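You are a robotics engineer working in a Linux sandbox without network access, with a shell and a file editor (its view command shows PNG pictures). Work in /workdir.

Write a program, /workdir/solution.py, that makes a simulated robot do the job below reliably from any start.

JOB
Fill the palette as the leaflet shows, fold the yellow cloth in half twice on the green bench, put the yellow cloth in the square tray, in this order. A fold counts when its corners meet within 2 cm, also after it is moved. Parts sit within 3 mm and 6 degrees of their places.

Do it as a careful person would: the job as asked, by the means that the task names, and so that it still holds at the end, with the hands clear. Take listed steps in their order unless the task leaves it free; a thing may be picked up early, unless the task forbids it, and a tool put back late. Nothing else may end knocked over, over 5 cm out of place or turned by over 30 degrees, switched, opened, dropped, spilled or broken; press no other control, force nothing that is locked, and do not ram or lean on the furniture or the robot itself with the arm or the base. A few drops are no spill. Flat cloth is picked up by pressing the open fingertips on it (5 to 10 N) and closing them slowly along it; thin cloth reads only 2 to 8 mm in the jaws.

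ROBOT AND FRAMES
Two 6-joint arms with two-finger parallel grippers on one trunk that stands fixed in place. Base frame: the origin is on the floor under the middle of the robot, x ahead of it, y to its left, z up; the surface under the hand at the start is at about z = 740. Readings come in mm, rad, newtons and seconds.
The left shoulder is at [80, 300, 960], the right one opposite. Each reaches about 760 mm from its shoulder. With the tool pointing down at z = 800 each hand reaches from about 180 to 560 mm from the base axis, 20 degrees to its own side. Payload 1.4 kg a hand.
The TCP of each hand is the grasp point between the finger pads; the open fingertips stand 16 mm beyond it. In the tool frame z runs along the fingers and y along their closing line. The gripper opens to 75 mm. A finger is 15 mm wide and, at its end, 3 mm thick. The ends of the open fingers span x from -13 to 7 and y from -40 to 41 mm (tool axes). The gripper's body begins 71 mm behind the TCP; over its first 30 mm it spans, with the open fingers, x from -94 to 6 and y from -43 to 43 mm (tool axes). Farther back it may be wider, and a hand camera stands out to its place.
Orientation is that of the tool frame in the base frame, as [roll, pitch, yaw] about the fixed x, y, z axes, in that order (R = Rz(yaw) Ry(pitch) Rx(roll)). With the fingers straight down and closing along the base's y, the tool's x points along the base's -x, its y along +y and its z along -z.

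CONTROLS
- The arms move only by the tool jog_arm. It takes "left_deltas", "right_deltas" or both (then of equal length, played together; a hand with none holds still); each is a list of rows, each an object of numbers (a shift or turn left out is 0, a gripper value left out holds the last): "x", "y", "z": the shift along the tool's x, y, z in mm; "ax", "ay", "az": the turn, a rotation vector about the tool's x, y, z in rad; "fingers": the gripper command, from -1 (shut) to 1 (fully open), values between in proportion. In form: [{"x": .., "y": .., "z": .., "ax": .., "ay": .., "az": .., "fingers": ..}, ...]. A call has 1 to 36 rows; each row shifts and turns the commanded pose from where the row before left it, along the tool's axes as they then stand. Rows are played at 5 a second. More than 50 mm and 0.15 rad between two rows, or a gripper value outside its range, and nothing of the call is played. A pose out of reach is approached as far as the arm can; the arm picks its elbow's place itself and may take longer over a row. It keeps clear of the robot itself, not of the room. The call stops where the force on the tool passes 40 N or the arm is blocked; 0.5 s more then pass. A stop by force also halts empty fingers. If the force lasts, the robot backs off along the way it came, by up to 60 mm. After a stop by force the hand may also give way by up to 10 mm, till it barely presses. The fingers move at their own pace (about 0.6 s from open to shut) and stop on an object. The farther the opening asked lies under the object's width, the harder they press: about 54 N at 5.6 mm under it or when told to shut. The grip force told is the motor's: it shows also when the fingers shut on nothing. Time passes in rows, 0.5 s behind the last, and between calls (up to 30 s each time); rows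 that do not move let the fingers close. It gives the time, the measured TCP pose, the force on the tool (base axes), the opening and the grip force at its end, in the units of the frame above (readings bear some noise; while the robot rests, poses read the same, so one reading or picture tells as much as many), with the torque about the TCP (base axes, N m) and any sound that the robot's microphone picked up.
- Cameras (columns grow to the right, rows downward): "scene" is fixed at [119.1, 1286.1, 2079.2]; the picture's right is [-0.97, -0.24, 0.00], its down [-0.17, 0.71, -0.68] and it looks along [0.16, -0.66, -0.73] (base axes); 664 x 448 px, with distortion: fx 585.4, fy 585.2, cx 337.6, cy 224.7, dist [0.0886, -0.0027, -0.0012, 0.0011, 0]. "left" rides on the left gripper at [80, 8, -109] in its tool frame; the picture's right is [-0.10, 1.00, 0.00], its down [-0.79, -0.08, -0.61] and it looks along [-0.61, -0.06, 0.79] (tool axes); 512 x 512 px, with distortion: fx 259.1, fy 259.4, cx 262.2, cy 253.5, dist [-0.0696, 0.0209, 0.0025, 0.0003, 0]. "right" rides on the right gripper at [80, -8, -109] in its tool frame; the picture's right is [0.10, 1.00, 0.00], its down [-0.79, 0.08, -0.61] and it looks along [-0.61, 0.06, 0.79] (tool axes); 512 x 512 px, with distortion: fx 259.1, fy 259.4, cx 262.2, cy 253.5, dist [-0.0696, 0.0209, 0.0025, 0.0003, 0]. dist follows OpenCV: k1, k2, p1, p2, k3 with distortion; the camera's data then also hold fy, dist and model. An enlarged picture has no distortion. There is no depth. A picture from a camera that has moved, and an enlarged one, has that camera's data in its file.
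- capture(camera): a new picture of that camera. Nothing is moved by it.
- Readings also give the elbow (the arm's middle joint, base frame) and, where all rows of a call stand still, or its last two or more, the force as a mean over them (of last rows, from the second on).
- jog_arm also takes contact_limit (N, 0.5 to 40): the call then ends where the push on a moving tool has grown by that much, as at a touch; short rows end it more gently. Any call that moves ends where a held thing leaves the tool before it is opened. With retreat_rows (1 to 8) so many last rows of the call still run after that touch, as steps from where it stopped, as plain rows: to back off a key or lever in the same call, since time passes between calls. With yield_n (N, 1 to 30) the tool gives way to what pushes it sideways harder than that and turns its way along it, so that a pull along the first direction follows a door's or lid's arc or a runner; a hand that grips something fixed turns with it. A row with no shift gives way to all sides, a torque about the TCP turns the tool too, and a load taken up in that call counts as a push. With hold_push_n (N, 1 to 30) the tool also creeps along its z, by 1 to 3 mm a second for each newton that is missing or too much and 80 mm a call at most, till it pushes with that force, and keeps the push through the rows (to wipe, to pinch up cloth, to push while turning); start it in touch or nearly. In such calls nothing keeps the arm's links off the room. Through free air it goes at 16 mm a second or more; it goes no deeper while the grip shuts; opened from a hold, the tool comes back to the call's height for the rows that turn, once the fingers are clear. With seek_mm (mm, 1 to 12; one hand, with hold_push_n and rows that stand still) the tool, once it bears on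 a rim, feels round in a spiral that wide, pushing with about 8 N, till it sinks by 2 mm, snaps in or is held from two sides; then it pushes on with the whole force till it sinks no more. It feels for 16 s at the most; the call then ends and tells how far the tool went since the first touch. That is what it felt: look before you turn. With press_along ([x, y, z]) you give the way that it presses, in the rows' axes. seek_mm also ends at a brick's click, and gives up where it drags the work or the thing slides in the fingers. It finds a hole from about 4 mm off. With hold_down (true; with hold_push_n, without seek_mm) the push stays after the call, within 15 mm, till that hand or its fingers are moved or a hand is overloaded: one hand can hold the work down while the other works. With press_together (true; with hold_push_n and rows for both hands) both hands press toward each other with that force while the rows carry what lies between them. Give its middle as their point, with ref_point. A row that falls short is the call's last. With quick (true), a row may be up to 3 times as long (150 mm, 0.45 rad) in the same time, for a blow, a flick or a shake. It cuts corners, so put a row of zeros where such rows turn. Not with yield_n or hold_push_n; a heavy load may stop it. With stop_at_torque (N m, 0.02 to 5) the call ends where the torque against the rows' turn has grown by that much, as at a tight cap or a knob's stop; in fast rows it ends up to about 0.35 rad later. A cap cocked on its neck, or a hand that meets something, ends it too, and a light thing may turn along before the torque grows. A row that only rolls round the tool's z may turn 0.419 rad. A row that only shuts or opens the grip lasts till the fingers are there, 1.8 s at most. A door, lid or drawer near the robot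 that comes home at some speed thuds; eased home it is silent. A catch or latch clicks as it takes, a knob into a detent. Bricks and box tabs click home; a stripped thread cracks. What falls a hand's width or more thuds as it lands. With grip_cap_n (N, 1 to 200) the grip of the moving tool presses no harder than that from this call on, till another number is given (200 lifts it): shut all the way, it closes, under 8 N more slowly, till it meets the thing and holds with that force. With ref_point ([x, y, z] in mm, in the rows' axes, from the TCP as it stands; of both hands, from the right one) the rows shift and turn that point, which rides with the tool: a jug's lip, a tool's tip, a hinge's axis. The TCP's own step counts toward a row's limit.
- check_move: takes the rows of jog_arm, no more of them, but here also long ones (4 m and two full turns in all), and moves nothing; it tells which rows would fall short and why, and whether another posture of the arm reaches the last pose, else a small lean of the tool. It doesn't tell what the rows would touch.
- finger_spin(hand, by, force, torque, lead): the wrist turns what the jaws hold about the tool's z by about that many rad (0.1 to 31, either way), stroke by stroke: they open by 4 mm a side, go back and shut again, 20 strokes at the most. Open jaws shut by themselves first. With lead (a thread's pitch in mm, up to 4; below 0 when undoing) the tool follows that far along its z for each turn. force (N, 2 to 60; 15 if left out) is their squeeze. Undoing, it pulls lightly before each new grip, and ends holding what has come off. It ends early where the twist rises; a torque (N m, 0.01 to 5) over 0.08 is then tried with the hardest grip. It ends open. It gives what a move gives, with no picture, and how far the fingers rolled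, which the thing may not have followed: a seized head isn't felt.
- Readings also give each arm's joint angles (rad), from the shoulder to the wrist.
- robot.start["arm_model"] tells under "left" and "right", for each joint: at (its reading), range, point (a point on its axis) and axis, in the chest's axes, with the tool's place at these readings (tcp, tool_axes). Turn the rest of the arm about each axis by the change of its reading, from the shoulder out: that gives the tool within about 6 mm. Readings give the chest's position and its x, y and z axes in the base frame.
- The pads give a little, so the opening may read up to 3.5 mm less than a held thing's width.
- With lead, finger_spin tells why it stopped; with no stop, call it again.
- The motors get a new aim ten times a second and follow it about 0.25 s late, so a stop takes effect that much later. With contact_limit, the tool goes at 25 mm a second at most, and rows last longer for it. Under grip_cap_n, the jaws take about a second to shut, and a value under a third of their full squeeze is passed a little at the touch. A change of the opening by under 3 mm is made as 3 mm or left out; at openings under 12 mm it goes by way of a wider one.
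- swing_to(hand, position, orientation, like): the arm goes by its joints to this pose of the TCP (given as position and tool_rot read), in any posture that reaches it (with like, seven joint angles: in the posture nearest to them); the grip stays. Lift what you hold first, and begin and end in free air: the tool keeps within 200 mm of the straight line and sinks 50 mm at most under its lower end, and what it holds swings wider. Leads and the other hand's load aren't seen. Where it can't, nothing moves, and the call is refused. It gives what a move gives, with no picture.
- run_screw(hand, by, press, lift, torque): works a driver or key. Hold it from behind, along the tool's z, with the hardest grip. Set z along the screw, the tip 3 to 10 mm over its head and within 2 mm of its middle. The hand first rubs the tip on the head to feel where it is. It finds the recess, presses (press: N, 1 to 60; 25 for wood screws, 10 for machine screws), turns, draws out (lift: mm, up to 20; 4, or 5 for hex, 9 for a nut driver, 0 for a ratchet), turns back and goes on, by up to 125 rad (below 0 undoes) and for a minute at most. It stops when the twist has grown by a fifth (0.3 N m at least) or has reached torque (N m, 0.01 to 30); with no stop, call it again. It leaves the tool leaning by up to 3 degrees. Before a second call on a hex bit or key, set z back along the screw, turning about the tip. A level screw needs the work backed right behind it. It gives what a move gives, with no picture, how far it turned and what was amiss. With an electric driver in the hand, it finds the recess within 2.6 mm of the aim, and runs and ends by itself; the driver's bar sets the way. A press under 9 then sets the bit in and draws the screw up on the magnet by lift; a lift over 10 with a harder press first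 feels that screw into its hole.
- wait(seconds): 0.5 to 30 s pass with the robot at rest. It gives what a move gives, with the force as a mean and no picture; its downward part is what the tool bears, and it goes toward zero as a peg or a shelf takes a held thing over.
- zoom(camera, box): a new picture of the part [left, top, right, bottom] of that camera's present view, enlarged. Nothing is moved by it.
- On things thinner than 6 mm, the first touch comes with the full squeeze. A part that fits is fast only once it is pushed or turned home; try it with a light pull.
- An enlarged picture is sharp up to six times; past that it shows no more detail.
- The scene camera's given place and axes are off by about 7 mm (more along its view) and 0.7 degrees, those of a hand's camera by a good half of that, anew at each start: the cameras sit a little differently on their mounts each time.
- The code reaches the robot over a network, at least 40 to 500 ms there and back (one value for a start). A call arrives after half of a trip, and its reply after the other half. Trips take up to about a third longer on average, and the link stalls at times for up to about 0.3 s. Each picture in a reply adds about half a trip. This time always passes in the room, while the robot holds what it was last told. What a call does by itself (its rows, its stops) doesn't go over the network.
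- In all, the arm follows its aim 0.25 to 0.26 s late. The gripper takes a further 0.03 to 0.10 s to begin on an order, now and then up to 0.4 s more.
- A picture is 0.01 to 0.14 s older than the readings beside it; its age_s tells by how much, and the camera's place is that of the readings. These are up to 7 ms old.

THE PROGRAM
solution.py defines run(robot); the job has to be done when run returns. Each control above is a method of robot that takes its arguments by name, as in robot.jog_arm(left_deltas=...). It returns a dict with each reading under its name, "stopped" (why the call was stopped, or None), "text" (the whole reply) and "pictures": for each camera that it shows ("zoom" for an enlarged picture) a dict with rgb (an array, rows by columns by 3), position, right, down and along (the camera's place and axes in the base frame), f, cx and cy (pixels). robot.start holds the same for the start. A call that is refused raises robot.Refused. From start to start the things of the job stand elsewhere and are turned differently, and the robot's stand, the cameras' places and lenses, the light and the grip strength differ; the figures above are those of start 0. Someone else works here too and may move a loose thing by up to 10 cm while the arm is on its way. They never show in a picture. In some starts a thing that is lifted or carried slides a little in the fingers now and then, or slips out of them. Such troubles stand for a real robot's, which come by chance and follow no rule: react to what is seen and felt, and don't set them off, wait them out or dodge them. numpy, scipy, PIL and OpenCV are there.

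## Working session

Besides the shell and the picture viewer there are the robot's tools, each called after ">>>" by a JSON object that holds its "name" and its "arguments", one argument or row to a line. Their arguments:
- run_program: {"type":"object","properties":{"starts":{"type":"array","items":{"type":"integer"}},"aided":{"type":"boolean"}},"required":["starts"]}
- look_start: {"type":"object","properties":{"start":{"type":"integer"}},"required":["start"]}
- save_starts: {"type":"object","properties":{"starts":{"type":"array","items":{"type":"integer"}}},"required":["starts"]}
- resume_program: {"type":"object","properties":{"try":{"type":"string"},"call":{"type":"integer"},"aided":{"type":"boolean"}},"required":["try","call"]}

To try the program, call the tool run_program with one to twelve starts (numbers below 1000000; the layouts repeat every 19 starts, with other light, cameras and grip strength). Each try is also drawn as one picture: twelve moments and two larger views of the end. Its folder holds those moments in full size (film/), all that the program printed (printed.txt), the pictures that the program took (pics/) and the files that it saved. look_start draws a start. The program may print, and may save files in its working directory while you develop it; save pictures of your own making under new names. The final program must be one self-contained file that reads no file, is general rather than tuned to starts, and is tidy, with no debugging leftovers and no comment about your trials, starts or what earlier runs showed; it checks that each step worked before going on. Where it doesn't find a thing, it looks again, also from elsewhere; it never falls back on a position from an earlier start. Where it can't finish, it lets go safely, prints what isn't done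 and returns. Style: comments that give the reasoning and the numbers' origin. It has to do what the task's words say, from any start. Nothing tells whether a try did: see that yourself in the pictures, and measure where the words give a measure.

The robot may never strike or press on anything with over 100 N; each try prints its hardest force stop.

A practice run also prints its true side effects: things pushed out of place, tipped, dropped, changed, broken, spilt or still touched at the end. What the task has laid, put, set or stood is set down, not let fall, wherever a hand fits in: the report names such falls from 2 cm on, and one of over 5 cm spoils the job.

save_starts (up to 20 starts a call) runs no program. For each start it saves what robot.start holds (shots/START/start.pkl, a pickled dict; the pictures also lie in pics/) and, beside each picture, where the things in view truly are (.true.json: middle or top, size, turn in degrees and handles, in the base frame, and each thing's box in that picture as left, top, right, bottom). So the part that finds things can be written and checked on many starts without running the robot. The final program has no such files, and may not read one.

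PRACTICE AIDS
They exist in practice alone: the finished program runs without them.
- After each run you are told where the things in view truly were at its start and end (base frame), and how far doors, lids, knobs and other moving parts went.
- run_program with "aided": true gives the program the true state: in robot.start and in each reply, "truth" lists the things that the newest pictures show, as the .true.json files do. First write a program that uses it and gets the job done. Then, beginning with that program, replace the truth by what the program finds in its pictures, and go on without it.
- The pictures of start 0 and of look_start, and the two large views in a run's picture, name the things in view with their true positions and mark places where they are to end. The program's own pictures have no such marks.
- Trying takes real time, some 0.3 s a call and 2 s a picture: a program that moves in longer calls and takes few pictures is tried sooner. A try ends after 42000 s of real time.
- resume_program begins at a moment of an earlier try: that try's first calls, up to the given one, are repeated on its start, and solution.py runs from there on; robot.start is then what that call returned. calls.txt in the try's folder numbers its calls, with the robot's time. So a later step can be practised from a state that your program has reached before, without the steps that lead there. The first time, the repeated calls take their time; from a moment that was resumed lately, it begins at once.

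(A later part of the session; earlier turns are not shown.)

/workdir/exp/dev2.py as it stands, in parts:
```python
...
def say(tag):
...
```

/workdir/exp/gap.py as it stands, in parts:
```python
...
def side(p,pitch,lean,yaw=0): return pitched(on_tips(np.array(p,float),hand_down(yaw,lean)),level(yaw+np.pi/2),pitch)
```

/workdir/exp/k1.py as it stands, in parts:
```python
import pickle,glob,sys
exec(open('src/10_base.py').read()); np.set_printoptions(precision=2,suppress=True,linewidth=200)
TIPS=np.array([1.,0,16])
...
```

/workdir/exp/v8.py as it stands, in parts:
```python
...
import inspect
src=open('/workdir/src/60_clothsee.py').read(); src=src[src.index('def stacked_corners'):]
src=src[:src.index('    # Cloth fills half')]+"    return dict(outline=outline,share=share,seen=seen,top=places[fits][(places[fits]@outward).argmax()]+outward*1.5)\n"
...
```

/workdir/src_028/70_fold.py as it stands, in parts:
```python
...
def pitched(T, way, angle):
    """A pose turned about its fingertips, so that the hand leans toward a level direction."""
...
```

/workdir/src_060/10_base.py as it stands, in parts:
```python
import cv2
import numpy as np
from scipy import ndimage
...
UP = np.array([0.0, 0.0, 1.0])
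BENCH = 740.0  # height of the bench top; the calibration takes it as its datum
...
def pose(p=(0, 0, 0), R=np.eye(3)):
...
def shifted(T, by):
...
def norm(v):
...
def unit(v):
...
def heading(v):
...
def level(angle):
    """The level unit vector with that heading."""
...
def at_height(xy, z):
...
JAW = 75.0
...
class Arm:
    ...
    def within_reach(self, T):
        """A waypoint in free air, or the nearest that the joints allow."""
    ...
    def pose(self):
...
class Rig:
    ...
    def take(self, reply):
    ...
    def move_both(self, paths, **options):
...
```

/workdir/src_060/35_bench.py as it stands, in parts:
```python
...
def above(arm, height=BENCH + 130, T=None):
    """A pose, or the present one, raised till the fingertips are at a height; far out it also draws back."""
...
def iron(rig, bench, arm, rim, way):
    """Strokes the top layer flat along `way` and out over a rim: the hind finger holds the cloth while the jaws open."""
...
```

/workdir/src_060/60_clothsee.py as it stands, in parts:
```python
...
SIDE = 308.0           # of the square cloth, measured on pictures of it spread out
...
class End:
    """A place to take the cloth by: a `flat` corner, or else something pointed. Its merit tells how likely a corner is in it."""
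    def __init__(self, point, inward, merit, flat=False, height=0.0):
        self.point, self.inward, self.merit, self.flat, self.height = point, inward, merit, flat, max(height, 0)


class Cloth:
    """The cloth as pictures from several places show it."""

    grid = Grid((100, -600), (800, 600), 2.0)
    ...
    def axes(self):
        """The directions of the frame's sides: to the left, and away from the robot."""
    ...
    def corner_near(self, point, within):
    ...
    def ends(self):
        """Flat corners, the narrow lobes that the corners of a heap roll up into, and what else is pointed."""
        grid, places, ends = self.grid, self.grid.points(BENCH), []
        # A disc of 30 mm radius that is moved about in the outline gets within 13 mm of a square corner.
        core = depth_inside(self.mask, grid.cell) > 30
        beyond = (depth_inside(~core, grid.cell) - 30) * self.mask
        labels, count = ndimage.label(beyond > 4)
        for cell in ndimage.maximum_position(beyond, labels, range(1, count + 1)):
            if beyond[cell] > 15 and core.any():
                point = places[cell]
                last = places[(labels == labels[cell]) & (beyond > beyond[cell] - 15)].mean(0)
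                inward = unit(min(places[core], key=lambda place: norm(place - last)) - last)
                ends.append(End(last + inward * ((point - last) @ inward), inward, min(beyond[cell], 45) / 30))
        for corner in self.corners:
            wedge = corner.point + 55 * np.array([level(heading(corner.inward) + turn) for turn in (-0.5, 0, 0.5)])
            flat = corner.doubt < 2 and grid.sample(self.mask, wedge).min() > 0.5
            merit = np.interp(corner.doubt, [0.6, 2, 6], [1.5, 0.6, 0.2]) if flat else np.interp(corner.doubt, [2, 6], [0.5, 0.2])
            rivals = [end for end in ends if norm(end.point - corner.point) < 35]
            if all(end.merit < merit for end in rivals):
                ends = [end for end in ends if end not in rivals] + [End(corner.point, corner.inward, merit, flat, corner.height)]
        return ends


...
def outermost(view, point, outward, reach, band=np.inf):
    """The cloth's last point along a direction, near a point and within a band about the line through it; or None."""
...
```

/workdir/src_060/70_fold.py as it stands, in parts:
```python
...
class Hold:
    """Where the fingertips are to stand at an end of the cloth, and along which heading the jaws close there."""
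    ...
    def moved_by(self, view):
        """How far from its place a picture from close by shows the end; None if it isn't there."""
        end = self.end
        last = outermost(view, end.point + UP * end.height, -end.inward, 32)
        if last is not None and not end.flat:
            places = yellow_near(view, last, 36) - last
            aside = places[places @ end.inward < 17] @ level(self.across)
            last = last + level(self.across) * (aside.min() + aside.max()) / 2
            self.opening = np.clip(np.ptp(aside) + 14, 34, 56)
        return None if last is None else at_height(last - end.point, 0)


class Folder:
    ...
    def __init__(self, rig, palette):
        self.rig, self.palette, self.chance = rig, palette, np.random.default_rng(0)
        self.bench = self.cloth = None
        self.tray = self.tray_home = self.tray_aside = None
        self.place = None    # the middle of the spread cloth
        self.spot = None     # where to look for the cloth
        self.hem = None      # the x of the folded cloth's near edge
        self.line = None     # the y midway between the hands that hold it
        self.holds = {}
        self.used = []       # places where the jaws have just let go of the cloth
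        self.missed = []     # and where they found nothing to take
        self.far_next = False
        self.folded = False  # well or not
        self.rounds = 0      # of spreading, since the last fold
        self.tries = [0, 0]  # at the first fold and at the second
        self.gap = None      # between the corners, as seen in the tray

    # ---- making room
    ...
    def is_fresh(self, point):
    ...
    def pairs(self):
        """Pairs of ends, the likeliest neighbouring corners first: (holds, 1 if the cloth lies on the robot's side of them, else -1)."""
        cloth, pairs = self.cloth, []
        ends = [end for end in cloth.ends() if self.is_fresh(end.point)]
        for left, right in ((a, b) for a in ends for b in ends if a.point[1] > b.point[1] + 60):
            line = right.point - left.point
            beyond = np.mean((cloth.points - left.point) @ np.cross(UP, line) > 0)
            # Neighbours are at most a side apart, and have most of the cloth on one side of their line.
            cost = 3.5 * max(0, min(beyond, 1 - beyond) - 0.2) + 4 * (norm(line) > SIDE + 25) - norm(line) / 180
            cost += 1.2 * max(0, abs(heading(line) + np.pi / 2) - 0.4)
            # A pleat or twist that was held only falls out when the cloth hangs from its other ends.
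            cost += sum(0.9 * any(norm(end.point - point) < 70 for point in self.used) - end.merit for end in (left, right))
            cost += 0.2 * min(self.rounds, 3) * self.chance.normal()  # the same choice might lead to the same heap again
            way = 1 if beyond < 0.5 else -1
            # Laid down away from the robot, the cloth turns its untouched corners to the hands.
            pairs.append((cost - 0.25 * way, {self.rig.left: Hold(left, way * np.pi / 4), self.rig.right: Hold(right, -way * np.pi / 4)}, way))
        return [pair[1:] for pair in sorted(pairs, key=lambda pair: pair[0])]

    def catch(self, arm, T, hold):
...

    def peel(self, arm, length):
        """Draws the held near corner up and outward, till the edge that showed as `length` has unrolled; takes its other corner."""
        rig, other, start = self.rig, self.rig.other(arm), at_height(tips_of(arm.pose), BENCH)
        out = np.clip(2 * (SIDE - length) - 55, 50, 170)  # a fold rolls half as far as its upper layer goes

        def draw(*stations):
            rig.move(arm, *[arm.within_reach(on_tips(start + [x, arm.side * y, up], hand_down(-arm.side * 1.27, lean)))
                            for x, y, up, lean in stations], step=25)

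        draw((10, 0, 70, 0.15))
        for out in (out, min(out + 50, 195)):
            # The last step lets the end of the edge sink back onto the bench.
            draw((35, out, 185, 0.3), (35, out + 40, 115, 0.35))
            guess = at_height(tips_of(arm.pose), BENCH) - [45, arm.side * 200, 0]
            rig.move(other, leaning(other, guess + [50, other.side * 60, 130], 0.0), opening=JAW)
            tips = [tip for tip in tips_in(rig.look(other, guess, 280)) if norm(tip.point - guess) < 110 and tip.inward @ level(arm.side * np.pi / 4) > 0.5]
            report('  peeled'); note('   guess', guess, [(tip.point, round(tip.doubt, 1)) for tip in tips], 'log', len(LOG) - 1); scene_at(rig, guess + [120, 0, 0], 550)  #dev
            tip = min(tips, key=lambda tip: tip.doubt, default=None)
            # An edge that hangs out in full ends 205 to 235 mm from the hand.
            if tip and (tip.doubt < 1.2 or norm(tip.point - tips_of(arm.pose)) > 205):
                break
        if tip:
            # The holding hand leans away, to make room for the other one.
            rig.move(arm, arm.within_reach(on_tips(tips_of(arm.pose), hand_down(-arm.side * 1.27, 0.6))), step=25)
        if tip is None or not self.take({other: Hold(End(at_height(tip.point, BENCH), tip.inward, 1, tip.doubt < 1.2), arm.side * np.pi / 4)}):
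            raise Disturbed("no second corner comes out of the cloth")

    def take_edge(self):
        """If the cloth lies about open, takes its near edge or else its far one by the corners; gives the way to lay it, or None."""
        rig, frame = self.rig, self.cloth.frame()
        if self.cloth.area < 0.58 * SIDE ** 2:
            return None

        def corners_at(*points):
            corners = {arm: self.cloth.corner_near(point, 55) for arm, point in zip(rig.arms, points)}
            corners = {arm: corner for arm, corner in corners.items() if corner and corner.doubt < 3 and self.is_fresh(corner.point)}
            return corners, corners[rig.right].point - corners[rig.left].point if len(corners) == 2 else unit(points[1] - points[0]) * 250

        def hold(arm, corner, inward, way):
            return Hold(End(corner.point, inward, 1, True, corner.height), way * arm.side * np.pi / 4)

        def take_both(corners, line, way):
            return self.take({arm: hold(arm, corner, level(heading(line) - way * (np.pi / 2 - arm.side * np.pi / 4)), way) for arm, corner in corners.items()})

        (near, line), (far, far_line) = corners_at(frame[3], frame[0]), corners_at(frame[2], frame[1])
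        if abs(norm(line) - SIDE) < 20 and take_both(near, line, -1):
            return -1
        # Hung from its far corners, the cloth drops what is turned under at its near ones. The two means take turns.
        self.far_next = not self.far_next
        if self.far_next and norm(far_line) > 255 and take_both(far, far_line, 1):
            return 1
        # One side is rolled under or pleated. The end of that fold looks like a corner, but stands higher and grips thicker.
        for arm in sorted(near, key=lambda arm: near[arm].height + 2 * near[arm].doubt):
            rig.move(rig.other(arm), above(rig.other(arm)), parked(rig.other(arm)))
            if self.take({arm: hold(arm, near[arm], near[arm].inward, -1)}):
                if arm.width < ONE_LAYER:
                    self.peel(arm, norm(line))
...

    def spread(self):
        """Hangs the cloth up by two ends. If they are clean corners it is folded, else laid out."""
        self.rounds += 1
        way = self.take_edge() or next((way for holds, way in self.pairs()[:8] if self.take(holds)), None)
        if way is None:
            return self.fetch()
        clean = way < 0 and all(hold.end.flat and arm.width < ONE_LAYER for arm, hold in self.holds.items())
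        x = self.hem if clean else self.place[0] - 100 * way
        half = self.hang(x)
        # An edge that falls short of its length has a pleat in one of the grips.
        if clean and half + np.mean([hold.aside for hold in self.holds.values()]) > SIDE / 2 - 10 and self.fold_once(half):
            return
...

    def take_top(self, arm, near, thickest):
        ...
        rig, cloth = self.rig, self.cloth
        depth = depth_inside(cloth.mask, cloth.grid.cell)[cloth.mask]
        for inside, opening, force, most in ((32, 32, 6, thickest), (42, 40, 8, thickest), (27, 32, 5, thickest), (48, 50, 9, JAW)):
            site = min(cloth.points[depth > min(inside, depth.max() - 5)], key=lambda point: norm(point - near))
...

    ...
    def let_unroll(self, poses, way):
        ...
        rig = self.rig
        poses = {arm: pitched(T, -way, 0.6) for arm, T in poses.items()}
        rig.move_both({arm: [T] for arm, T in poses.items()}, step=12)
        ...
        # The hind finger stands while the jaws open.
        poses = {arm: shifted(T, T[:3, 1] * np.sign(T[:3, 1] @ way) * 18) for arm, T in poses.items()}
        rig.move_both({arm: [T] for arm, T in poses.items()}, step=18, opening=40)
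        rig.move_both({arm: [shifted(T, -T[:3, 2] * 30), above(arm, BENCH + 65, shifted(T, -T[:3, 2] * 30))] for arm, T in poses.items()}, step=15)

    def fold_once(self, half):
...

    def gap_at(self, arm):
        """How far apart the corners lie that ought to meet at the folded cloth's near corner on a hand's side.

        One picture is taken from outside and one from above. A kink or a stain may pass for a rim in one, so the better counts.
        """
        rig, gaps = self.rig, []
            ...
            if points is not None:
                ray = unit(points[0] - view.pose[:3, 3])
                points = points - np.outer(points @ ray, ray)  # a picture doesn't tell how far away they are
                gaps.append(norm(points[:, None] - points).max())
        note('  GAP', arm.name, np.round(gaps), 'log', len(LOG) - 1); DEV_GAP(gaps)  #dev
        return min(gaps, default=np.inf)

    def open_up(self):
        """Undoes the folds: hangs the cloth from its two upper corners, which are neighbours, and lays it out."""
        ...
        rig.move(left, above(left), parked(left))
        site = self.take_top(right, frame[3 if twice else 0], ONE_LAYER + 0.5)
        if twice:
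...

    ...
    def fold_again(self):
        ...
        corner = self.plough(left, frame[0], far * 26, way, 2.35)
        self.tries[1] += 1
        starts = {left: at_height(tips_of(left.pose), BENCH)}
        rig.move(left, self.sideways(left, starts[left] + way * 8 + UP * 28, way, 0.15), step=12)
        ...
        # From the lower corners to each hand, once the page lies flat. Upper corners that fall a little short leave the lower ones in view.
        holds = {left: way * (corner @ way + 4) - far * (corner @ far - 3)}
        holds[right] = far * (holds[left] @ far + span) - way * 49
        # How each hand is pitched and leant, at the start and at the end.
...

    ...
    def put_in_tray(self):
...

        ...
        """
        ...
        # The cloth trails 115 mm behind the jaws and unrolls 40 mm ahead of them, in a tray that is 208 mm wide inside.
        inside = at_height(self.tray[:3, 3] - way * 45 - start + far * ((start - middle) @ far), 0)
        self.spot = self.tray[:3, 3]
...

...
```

```bash
cd /workdir && python3 - <<'EOF'
import re
def sub(f,a,b,n=1):
    s=open(f).read(); assert s.count(a)==n,(f,a,s.count(a)); open(f,'w').write(s.replace(a,b))
F='src/70_fold.py'; C='src/60_clothsee.py'
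# A
sub(F,'''        poses = {arm: shifted(T, T[:3, 1] * np.sign(T[:3, 1] @ way) * 18) for arm, T in poses.items()}
        rig.move_both({arm: [T] for arm, T in poses.items()}, step=18, opening=40)
        rig.move_both({arm: [shifted(T, -T[:3, 2] * 30), above(arm, BENCH + 65, shifted(T, -T[:3, 2] * 30))] for arm, T in poses.items()}, step=15)
''','''        poses = {arm: arm.within_reach(shifted(T, T[:3, 1] * np.sign(T[:3, 1] @ way) * 18)) for arm, T in poses.items()}
        rig.move_both({arm: [T] for arm, T in poses.items()}, step=18, opening=40)
        poses = {arm: arm.within_reach(shifted(T, -T[:3, 2] * 30)) for arm, T in poses.items()}
        rig.move_both({arm: [T, above(arm, BENCH + 65, T)] for arm, T in poses.items()}, step=15)
''')
sub(F,"poses = {arm: pitched(T, -way, 0.6) for arm, T in poses.items()}","poses = {arm: arm.within_reach(pitched(T, -way, 0.6)) for arm, T in poses.items()}")
# B
sub(F,"way * (corner @ way + 4)","way * (corner @ way + 8)")
sub(F,"- way * 49","- way * 45")
# C, D
sub(F,'''    def gap_at(self, arm):
        """How far apart the corners lie that ought to meet at the folded cloth's near corner on a hand's side.

        One picture is taken from outside and one from above. A kink or a stain may pass for a rim in one, so the better counts.
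        """''','''    def gap_at(self, arm, tuck=0.0):
        """How far apart the corners lie that ought to meet at the folded cloth's near corner on a hand's side.

        One picture is taken from outside and one from above. A kink or a stain may pass for a rim in one, so the better counts.
        Where a corner that falls short may be tucked under, its tip lies `tuck` times as far back as it shows.
        """''')
sub(F,'''                ray = unit(points[0] - view.pose[:3, 3])
                points = points - np.outer(points @ ray, ray)  # a picture doesn't tell how far away they are
                gaps.append(norm(points[:, None] - points).max())
''','''                self.top_corner, ray = at_height(points[0], BENCH), unit(points[0] - view.pose[:3, 3])
                across = points - np.outer(points @ ray, ray)  # a picture doesn't tell how far away they are
                gaps.append(max(norm(across[:, None] - across).max(), tuck * np.ptp(points @ far)))
''')
sub(F,'''    def open_up(self):''','''    def stack_gap(self):
        """How far apart the four corners lie. A top corner that falls a little short is often curled up, and is stroked out once."""
        gap = self.gap_at(self.rig.left)
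        if 14.5 < gap < 32 and not self.stroked:
            self.stroked = True
            way, far = self.cloth.axes()
            iron(self.rig, self.bench, self.rig.left, self.top_corner, unit(way - far))
            say('stroke')  #dev
            gap = self.gap_at(self.rig.left)
        return gap

    def open_up(self):''')
sub(F,'''        self.gap = None      # between the corners, as seen in the tray
''','''        self.top_corner = None
        self.stroked = False  # whether that has been stroked out since the second fold
        self.gap = None      # between the corners, as last seen
''')
sub(F,'''        self.tries[1] += 1
''','''        self.tries[1], self.stroked = self.tries[1] + 1, False
''')
# E
sub(F,"((32, 32, 6, thickest), (42, 40, 8, thickest), (27, 32, 5, thickest), (48, 50, 9, JAW))","((40, 46, 9, thickest), (27, 32, 5, thickest), (48, 50, 9, thickest), (34, 40, 8, thickest + 0.6), (44, 50, 10, JAW))")
sub(F,"ONE_LAYER + 0.5","ONE_LAYER - 0.2",2)
# F
sub(F,'''        last = outermost(view, end.point + UP * end.height, -end.inward, 32)
''','''        # From afar, an end that stands high shows some way off along its length.
        found = (outermost(view, end.point + end.inward * by + UP * end.height, -end.inward, 32) for by in (0, 26, -26))
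        last = next((point for point in found if point is not None), None)
''')
# G
sub(C,"inward, min(beyond[cell], 45) / 30))","inward, np.interp(beyond[cell], [15, 24, 45], [0.8, 1.2, 1.5])))")
sub(C,"if all(end.merit < merit for end in rivals):","if all(end.merit < merit + 0.3 * flat for end in rivals):")
sub(C,'''flat, max(height, 0)
''','''flat, max(height, 0)

    def forms(self):
        """A flat corner whose edge the hand doesn't get at can still be taken like any pointed end."""
        return [self, End(self.point, self.inward, self.merit, False, self.height)] if self.flat else [self]
''')
sub(F,"+ 4 * (norm(line) > SIDE + 25) - norm(line) / 180","+ max(0, norm(line) - SIDE + 18) / 28 - norm(line) / 180")
sub(F,'''            pairs.append((cost - 0.25 * way, {self.rig.left: Hold(left, way * np.pi / 4), self.rig.right: Hold(right, -way * np.pi / 4)}, way))
        return [pair[1:] for pair in sorted(pairs, key=lambda pair: pair[0])]
''','''            pairs.append((cost - 0.25 * way, left, right, way))
        for _, left, right, way in sorted(pairs, key=lambda pair: pair[0])[:8]:
            for ends in product(left.forms(), right.forms()):
                yield {arm: Hold(end, arm.side * way * np.pi / 4) for arm, end in zip(self.rig.arms, ends)}, way
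''')
sub(F,"self.pairs()[:8]","self.pairs()")
sub('src/10_base.py',"import cv2\n","from itertools import product\n\nimport cv2\n")
# H
s=open(F).read()
a=s.index("    def peel(self"); b=s.index("    def spread(self")
s=s[:a]+'''    def take_edge(self):
        """If the cloth lies about open, takes its near edge or else its far one by the corners; gives the way to lay it, or None."""
        frame = self.cloth.frame()
        if self.cloth.area < 0.58 * SIDE ** 2:
            return None

        def take_corners(points, way, shortest, longest):
            corners = [self.cloth.corner_near(point, 55) for point in points]
            if not all(corner and corner.doubt < 3 and self.is_fresh(corner.point) for corner in corners):
                return False
            line = corners[1].point - corners[0].point
            inward = {arm: level(heading(line) - way * (np.pi / 2 - arm.side * np.pi / 4)) for arm in self.rig.arms}
            return shortest < norm(line) < longest and self.take({arm: Hold(End(corner.point, inward[arm], 1, True, corner.height), way * arm.side * np.pi / 4)
                                                                  for arm, corner in zip(self.rig.arms, corners)})

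        if take_corners(frame[[3, 0]], -1, SIDE - 20, SIDE + 20):
            return -1
        # Hung from its far corners, the cloth drops what is turned under at its near ones. Every other time, any ends may serve.
        self.far_next = not self.far_next
        return 1 if self.far_next and take_corners(frame[[2, 1]], 1, 255, SIDE + 40) else None

'''+s[b:]
open(F,'w').write(s)
EOF
cat src/45_fill.py
```

```text
# ------------------------------------------------------------------ filling the palette

GRIP_DEPTH = 8.0    # of the fingertips under a pan's top; a seated pan stands 10 mm proud
CARRY = BENCH + 58  # with the fingertips this high, a held pan just clears the others
SLOPE = 0.14        # of a pan as it enters its well: its low corner lies 3.6 mm or more under the others
ROLL = 1.1          # turned this far, a pan topples onto its next face (from 0.97 rad on)


def finger_points(opening):
    """Points on the last 26 mm of both fingers, in tool axes (see FINGER)."""
    return np.array([[x, side * (opening / 2 + y), 16 - back] for side in (-1, 1) for back in (0, 8, 16, 26)
                     for x in np.linspace(-4 - 0.8 * back, 6, 4) for y in (0, 2.5 + 0.15 * back)])


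def nearest_twin(T, to):
    """Of the poses in which a pan looks the same, or its bare shell does, the nearest to another."""
    twins = [T @ pose(MIDDLE, turn) @ pose(-MIDDLE) for turn in (np.eye(3), rot_z(np.pi), rot_x(np.pi), rot_y(np.pi))]
    return max(twins, key=lambda twin: np.trace(twin[:3, :3].T @ to[:3, :3]))


def sits(T, seat_pose):
    """Whether a pan is in its place: the job allows 3 mm and 6 degrees."""
    miss = inverse(seat_pose) @ nearest_twin(T, seat_pose)
    return T[2, 2] > 0 and norm(miss[:3, 3]) < 3 and norm(rot_vector(miss[:3, :3])) < 5 * DEG


class Filler:
    """Brings the pans into their wells with the left hand."""

    def __init__(self, rig, palette):
        self.rig, self.arm, self.palette = rig, rig.left, palette
        self.bench, self.seated, self.loose = None, [], []
        self.held = None    # the held pan's pose in the tool's frame
        self.origin = None  # where it was taken from
        self.uncovered = 0  # how often the cloth was moved

    # ---- planning

    def gap(self, T, opening, own):
        """How far the fingers are from the other pans and the cloth at a pose; 0 where the hand can't go."""
        fingers = apply(T, finger_points(opening))
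        local = apply(inverse(self.palette), fingers)
        floor = np.where(within(local[:, 0], local[:, 1], PALETTE_HALF), PALETTE_TOP - 2.5, BENCH + 1.5)
        if np.any(fingers[:, 2] < floor) or not self.bench.allows(self.arm, T, opening=opening):
            return 0.0
        others = [pan for pan in self.loose if pan is not own] + [Pan(seat(self.palette, colour)) for colour in self.seated]
        to_cloth = self.bench.grid.sample(self.bench.to_cloth, fingers[fingers[:, 2] < BENCH + 25]).min(initial=20)
        return min([to_cloth] + [pan.gap(fingers) for pan in others if norm(pan.middle - T[:3, 3]) < 90])

    def grips(self, pan, for_well):
        """Ways to pinch a pan by two opposite faces: (cost, the tool's pose in the pan's frame, the axis pinched)."""
        for lean in np.arange(-0.35, 0.36, 0.05) if for_well else np.arange(-1.1, 1.11, 0.05):
            # A leant fingertip reaches deeper with one of its corners, which lie 5 mm off its middle.
            depth = GRIP_DEPTH - 5 * abs(np.sin(lean)) * for_well if pan.upright else min(PAN[pan.standing] / 2, 13)
            tips = pan.middle + pan.up * (PAN[pan.standing] / 2 - depth)
            for axis in {0, 1, 2} - {pan.standing}:
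                for across in (pan.pose[:3, axis], -pan.pose[:3, axis]):
                    T = on_tips(tips, np.column_stack([np.cross(pan.up, across), across, -pan.up]) @ rot_y(lean))
                    gap = self.gap(T, PAN[axis] + 10, pan)
                    if gap > 1 and self.arm.slack(shifted(T, pan.up * 30)) > 0.03:
                        yield abs(lean) + self.strain(T, gap), inverse(pan.pose) @ T, axis

    def strain(self, T, gap):
        return 0.1 * max(0, 6 - gap) + 2 * max(0, 0.2 - self.arm.slack(T))

    def best_move(self, pan, goals, for_well):
        """The cheapest (grip, axis, goal) that takes a pan to one of goals(axis), or None."""
        moves = []
        for cost, grip, axis in self.grips(pan, for_well):
            for extra, goal in goals(axis):
                gap = min(self.gap(goal @ grip, PAN[axis] + more, pan) for more in (0, 5))
                if gap > 1.5 and self.arm.slack(shifted(goal @ grip, UP * 25)) > 0.03:
                    moves.append((cost + extra + self.strain(goal @ grip, gap), grip, axis, goal))
        return min(moves, key=lambda move: move[0])[1:] if moves else None

    def free_spot(self, pan):
        """A bare place on the bench where the arm can take a pan from all sides."""
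        points = self.bench.grid.points(BENCH)
        room = depth_inside(self.bench.bare, self.bench.grid.cell)
        for other in self.loose:
            if other is not pan:
                room = np.minimum(room, norm(points - other.middle) - 20)
        score = np.minimum(room, 70) - 0.3 * np.abs(norm(points[..., :2] - self.arm.base[:2]) - 350) - 0.02 * norm(points - pan.middle)
        score[(points[..., 0] < 270) | (points[..., 1] < 120)] = -np.inf
        return points[np.unravel_index(score.argmax(), score.shape)]

    def resting_goals(self, pan, axis, spot):
        """Poses to set a pan down at a spot: as it lies, or, better, rolled toward having its paint up."""
        across = pan.pose[:3, axis]
        levelled = np.column_stack([across, np.cross(pan.up, across), pan.up]).T @ pan.pose[:3, :3]
        # Let go on one of its edges, a pan that is rolled by half a radian still drops back flat.
        turns = [(3.0 * (not pan.upright) + 2 * abs(roll), rot_x(roll) @ levelled) for roll in (0, 0.25, -0.25, 0.5, -0.5)]
        if not pan.upright and axis != 2:
            turns += [(0.0, rot_x(roll) @ levelled) for roll in (ROLL, -ROLL) if (rot_x(roll) @ levelled)[2, 2] > levelled[2, 2] + 0.4]
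        # With the jaws closing toward the shoulder, the wrist is free to lean far to either side.
        for cost, R in turns:
            for yaw in heading(spot - self.arm.base) + np.array([0, np.pi]):
                T = pose(spot, rot_z(yaw) @ R) @ pose(-MIDDLE)
                yield cost, shifted(T, UP * (BENCH + 0.5 - apply(T, box_points(PAN))[:, 2].min()))

    # ---- looking

    def sight(self, expected, painted=True, span=75):
        """The pose of a pan that lies about as expected, or None."""
        view = self.rig.look(self.arm, expected[:3, 3], span)
        T = follow_paint(view, expected) if painted else None
        if T is None:
            middle = apply(expected, MIDDLE)
            others = [pan for pan in self.loose if norm(pan.middle - middle) > 14]
            pans = pans_in(view, expected[:3, 3], 14) or [white_shell(view, middle, others) if expected[2, 2] < 0.75 else None]
            T = pans[0].pose if pans[0] else None
        return None if T is None else nearest_twin(T, expected)

    def sight_seat(self, colour, pan):
        """Where a picture from close above shows a colour's seat, with a pan hiding part of the palette."""
        filled = [WELL_COLOURS.index(each) for each in self.seated]
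        view = self.rig.look(self.arm, seat(self.palette, colour)[:3, 3] + 30 * self.arm.pose[:3, 0], 210)
        hidden = view.silhouette(apply(inverse(view.pose) @ pan, box_points(PAN)), 6)
        # Seen with the hand turned another way, the palette may seem to lie a few mm off.
        for offset in ([0, 0, 0], [4, 0, 0], [-4, 0, 0], [0, 4, 0], [0, -4, 0]):
            seen = fit_palette(view, self.palette @ pose(offset), filled, hidden)
            if seen is not None:
                self.palette = lying_flat(view.pose @ seen, PALETTE_TOP)
                return seat(view.pose @ seen, colour)
        raise Disturbed("the palette isn't where it was")

    def check_palette(self):
        """Finds the palette anew and notes which pans sit in it; gives those that lie on it otherwise."""
        rig, arm = self.rig, self.arm
        filled = [WELL_COLOURS.index(each) for each in self.seated]
        for distance, turn in ((260, 0.0), (340, 0.7), (400, -0.7)):
            hover(rig, self.bench, arm, self.palette[:3, 3], distance, turn)
            view = rig.look(arm)
            seen = search_palette(view, filled, self.palette)
            if seen is not None:
                break
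        else:
            raise Disturbed("the palette is nowhere to be seen")
        self.palette = lying_flat(view.pose @ seen, PALETTE_TOP)
        hover(rig, self.bench, arm, apply(self.palette, WELLS.mean(0)), 250, 0.0)
        view = rig.look(arm)
        seen = fit_palette(view, self.palette, filled)
        palette, pans = self.palette if seen is None else view.pose @ seen, []
        for x in (-60, 8, 70):
            for y in (28, -28):
                view = rig.look(arm, apply(palette, [x, y, 5]), 120)
                pans += [pan for pan in pans_in(view) if all(norm(pan.middle - other.middle) > 15 for other in pans)]
        homes = {colour: pan for colour in STEPS for pan in pans if pan.hue == hue_of(colour) and sits(pan.pose, seat(palette, colour))}
        self.seated = [colour for colour in STEPS if colour in homes]
        # An empty well looks like black paint that is nearer to the camera, behind which lies the well's middle.
        empty = lambda pan: pan.hue == "black" and norm(apply(palette, WELLS) - view.on_plane(view.project(pan.pose[:3, 3]), PALETTE_TOP)).min() < 6
        return [pan for pan in pans if pan not in homes.values() and not empty(pan)
                and within(*apply(inverse(palette), pan.middle)[:2], PALETTE_HALF)]

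    def take_stock(self, on_palette):
        """Finds all loose pans; where some are missing, it looks from other sides and under the cloth."""
        for turn in (0.0, 0.9, -0.9):
            self.bench = survey(self.rig, self.palette)
            count = len(STEPS) - len(self.seated)
            self.loose = on_palette + loose_pans(self.rig, self.bench, count - len(on_palette), turn)
            note('stock', len(self.loose), self.rig.robot.time, self.rig.robot.calls, *['\n   ' + s for s in pan_errs(self.loose)])  #dev
            if len(self.loose) >= count:
                return
            if turn > 0 or (turn == 0 and not self.uncovered):
                self.uncover()

    def uncover(self):
        """Moves the cloth; from the second time on it is lifted, since a dragged cloth may take a pan along."""
        self.uncovered += 1
        draw_cloth_aside(self.rig, self.bench, 20 if self.uncovered == 1 else 170)

    # ---- moving

    def travel(self, T, **options):
        self.rig.move(self.arm, above(self.arm, CARRY), above(self.arm, CARRY, T), T, **options)

    def pick(self, pan, grip, width):
        rig, arm, T = self.rig, self.arm, pan.pose
        self.travel(shifted(T @ grip, pan.up * 24), opening=width + (10 if pan.upright else 24))
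        for _ in range(3):
            T = self.sight(T, pan.hue is not None)
            if T is None:
                raise Disturbed("a pan isn't where it was")
            # The picture tells the pan's place and heading better than its slope.
            T = pose(T[:3, 3], rot(pan.up * (rot_vector(T[:3, :3] @ pan.pose[:3, :3].T) @ pan.up)) @ pan.pose[:3, :3])
            if norm((T @ grip)[:3, 3] + pan.up * 24 - arm.pose[:3, 3]) < 7:
                break
            rig.move(arm, shifted(T @ grip, pan.up * 24))
        rig.move(arm, shifted(T @ grip, pan.up * 14), opening=width + 10)
        rig.settle({arm: shifted(T @ grip, pan.up * 14)}, 1.2, 2)
        rig.move(arm, T @ grip, step=7)
        rig.settle({arm: T @ grip}, 1.0, 2)
        held = inverse(arm.pose) @ T
        rig.fingers([arm], 0)
        if abs(arm.width - width + 1.5) > 3.5:  # the pads give by about 1.5 mm
            raise Disturbed("the jaws didn't close on a pan")
        self.held, self.origin = held, T
        self.loose.remove(pan)
        rig.move(arm, shifted(arm.pose, pan.up * 12), step=12)

    def set_down(self, goal):
        rig, arm = self.rig, self.arm
        self.travel(shifted(goal, UP * 8) @ inverse(self.held))
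        rig.move(arm, goal @ inverse(self.held), step=4)
        self.let_go(14)

    def let_go(self, more):
        self.held = None
        self.rig.fingers([self.arm], min(JAW, self.arm.width + 1.5 + more))
        self.rig.move(self.arm, above(self.arm, tips_of(self.arm.pose)[2] + 26, self.arm.pose), step=13)

    def insert(self, colour, goal):
        """The joints' friction leaves 1 mm of error, more than a well's play. So the pan goes in corner
        first, 2.5 mm clear of the walls, slides against them and is set straight there."""
        rig, arm = self.rig, self.arm

        def tool(corner, slope, outward, height):
            pivot = at_height(corner * PAN[:2] / 2, -PAN[2])
            turn = rot(slope * np.array([-corner[1], corner[0], 0]))
            return goal @ pose(pivot + at_height(corner * outward, height), turn) @ pose(-pivot) @ inverse(self.held)

        for attempt in range(4):
            self.travel(shifted(goal, UP * (WELL_DEPTH + 13)) @ inverse(self.held))
            T = self.sight(arm.pose @ self.held, span=60)
            if T is None:
                raise Disturbed("the pan doesn't show in the fingers")
            self.held, goal = inverse(arm.pose) @ T, nearest_twin(self.sight_seat(colour, T), goal)
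            leant = {tuple(corner): tool(corner, SLOPE, 2, 0) for corner in CORNERS}
            corners = [corner for corner, T in leant.items() if hand_is_clear(arm, T, BENCH, 0.0, arm.width)] or leant
            corner = np.array(sorted(corners, key=lambda corner: -arm.slack(leant[corner]))[attempt % len(corners)])
            start = tool(corner, SLOPE, -2.5, WELL_DEPTH + 3)
            rig.move(arm, start, step=10)
            rig.settle({arm: start}, 0.9, 2)
            stages = [(SLOPE, -2.5, WELL_DEPTH - 4), (SLOPE, 2, WELL_DEPTH - 4.5), (SLOPE / 2, 2, WELL_DEPTH - 5.5), (0, 1.5, 0), (0, 0, -2.5)]
            rig.play({arm: [tool(corner, *stage) for stage in stages]}, step=2.5, loaded=True)
            # Fingertips that hold the pan low meet the palette first; the pan then drops the rest.
            short = (arm.pose @ self.held)[2, 3] - goal[2, 3]
            tips = apply(arm.pose, finger_points(arm.width))[:, 2].min() - (goal[2, 3] - PAN[2] + WELL_DEPTH)
            note('  down', corner, 'held', self.held[:3, 3], apply(inverse(goal), (arm.pose @ self.held)[:3, 3]), round(tips, 1), arm.force)  #dev
            if short < 4 or (tips < 1.5 and short < 6):
                break
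        else:
            raise Disturbed("a pan doesn't go into its well")
        self.let_go(5)
        T = self.sight(goal)
        if T is None or not sits(T, self.sight_seat(colour, T)):
            raise Disturbed("a pan doesn't sit in its well")
        self.seated.append(colour)

    def recover(self):
        """Frees the hand: a pan that is still in it goes back to where it was."""
        if self.held is not None and self.arm.width > 12:
            try:
                self.set_down(self.origin)
            except Disturbed:
                pass
        self.let_go(10)

    def slide_palette(self, y):
        """Pushes the palette lengthwise, with the flat sides of both fingers, till its middle is seen near a y."""
        rig, arm = self.rig, self.arm
        for _ in range(3):
            by = (y - self.palette[1, 3]) / self.palette[1, 0]
            if abs(by) < 9:
                return
            along = self.palette[:3, 0] * np.sign(by)
            T = eased(arm, on_tips(at_height(self.palette[:3, 3] - along * (PALETTE_HALF[0] + 5), BENCH + 7), hand_down(heading(-along))))
            self.travel(shifted(T, UP * 25 - along * 12), opening=JAW)
            rig.move(arm, shifted(T, -along * 12), step=6)
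            for _ in range(4):  # under this load the soft wrist stays behind by up to 30 mm
                rest = abs(by) - (tips_of(arm.pose) - tips_of(T)) @ along
                if rest < 4 or rig.play({arm: [shifted(arm.goal, along * rest)]}, step=6, loaded=True):
                    break
            rig.move(arm, shifted(arm.pose, -along * 18), shifted(arm.pose, UP * 50 - along * 18), step=12)
            self.check_palette()
            note('palette', round(y), self.palette[:3, 3], 'true', TRUTH['china palette']['centre'], TRUTH['china palette']['yaw'], len(self.seated))  #dev

    # ---- the steps

    def shift(self, pan):
        """Sets a pan down where it is easy to reach, and turns its paint up if it can."""
        spot = self.free_spot(pan)
        if pan.upright and norm(pan.middle - spot) < 25:
            raise Disturbed("the hand can't get at a well")
        move = self.best_move(pan, lambda axis: self.resting_goals(pan, axis, spot), False)
        if move is None:
            if self.bench.grid.sample(self.bench.to_cloth, pan.middle[None])[0] < 45:
                self.uncover()
            raise Disturbed("the hand can't get at a pan")
        grip, axis, goal = move
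        note('shift', pan.hue, pan.middle, 'to', spot, 'axis', axis, 'up', round(pan.pose[2, 2], 2), round(goal[2, 2], 2), 'lean', round(np.arccos(-(pan.pose @ grip)[2, 2] * .99999) / DEG), round(np.arccos(-(goal @ grip)[2, 2] * .99999) / DEG), 'call', self.rig.robot.calls)  #dev
        self.pick(pan, grip, PAN[axis])
        self.set_down(goal)
        self.loose += pans_at(self.rig, self.bench, spot + UP * 20, self.loose)

    def advance(self):
        """Puts the next pan into its well, or does what has to be done for that."""
        colour = next(colour for colour in STEPS if colour not in self.seated)
        pans = sorted((pan for pan in self.loose if pan.hue == hue_of(colour)), key=lambda pan: -pan.shade)
        # Orange is about 1.1 times as bright as the rim beside it, brown 0.65 times.
        if colour == "orange" and len(pans) == 1 and pans[0].shade < 0.85 and "brown" not in self.seated:
            pans = []
        pans = pans or [pan for pan in self.loose if pan.hue is None]
        if not pans:
            raise Disturbed(f"the {colour} pan is missing")
        pan, goal = pans[0], seat(self.palette, colour)
        # Between the rows of wells the fingers have 26 mm, between neighbours in a row only 8.
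        seats = lambda axis: [(0.3 * (axis == 0), goal @ pose(R=rot_z(turn))) for turn in (0, np.pi)]
        move = self.best_move(pan, seats, True) if pan.upright else None
        if move is None:
            return self.shift(pan)
        grip, axis, goal = move
        TAG[0] = colour; note('place', colour, pan.middle, 'axis', axis, 'lean', round(np.arccos(-grip[2, 2] * .99999) / DEG), 't', self.rig.robot.time, 'call', self.rig.robot.calls)  #dev
        self.pick(pan, grip, PAN[axis])
        self.insert(colour, goal)

    def fill(self):
        trouble = None
        for attempt in range(11):
            try:
                if attempt:
                    self.recover()
                TAG[0] = 'stock'  #dev
                self.take_stock(self.check_palette() if self.bench else [])
                for _ in range(2 * len(STEPS)):
                    if len(self.seated) < len(STEPS):
                        self.advance()
                TAG[0] = 'check'  #dev
                self.check_palette()
                if len(self.seated) == len(STEPS):
                    return
                note('TROUBLE check', self.seated)  #dev
            except Disturbed as error:
                trouble = error
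                note('TROUBLE', error, self.rig.robot.calls, len(LOG))  #dev
        raise GiveUp(str(trouble))
```

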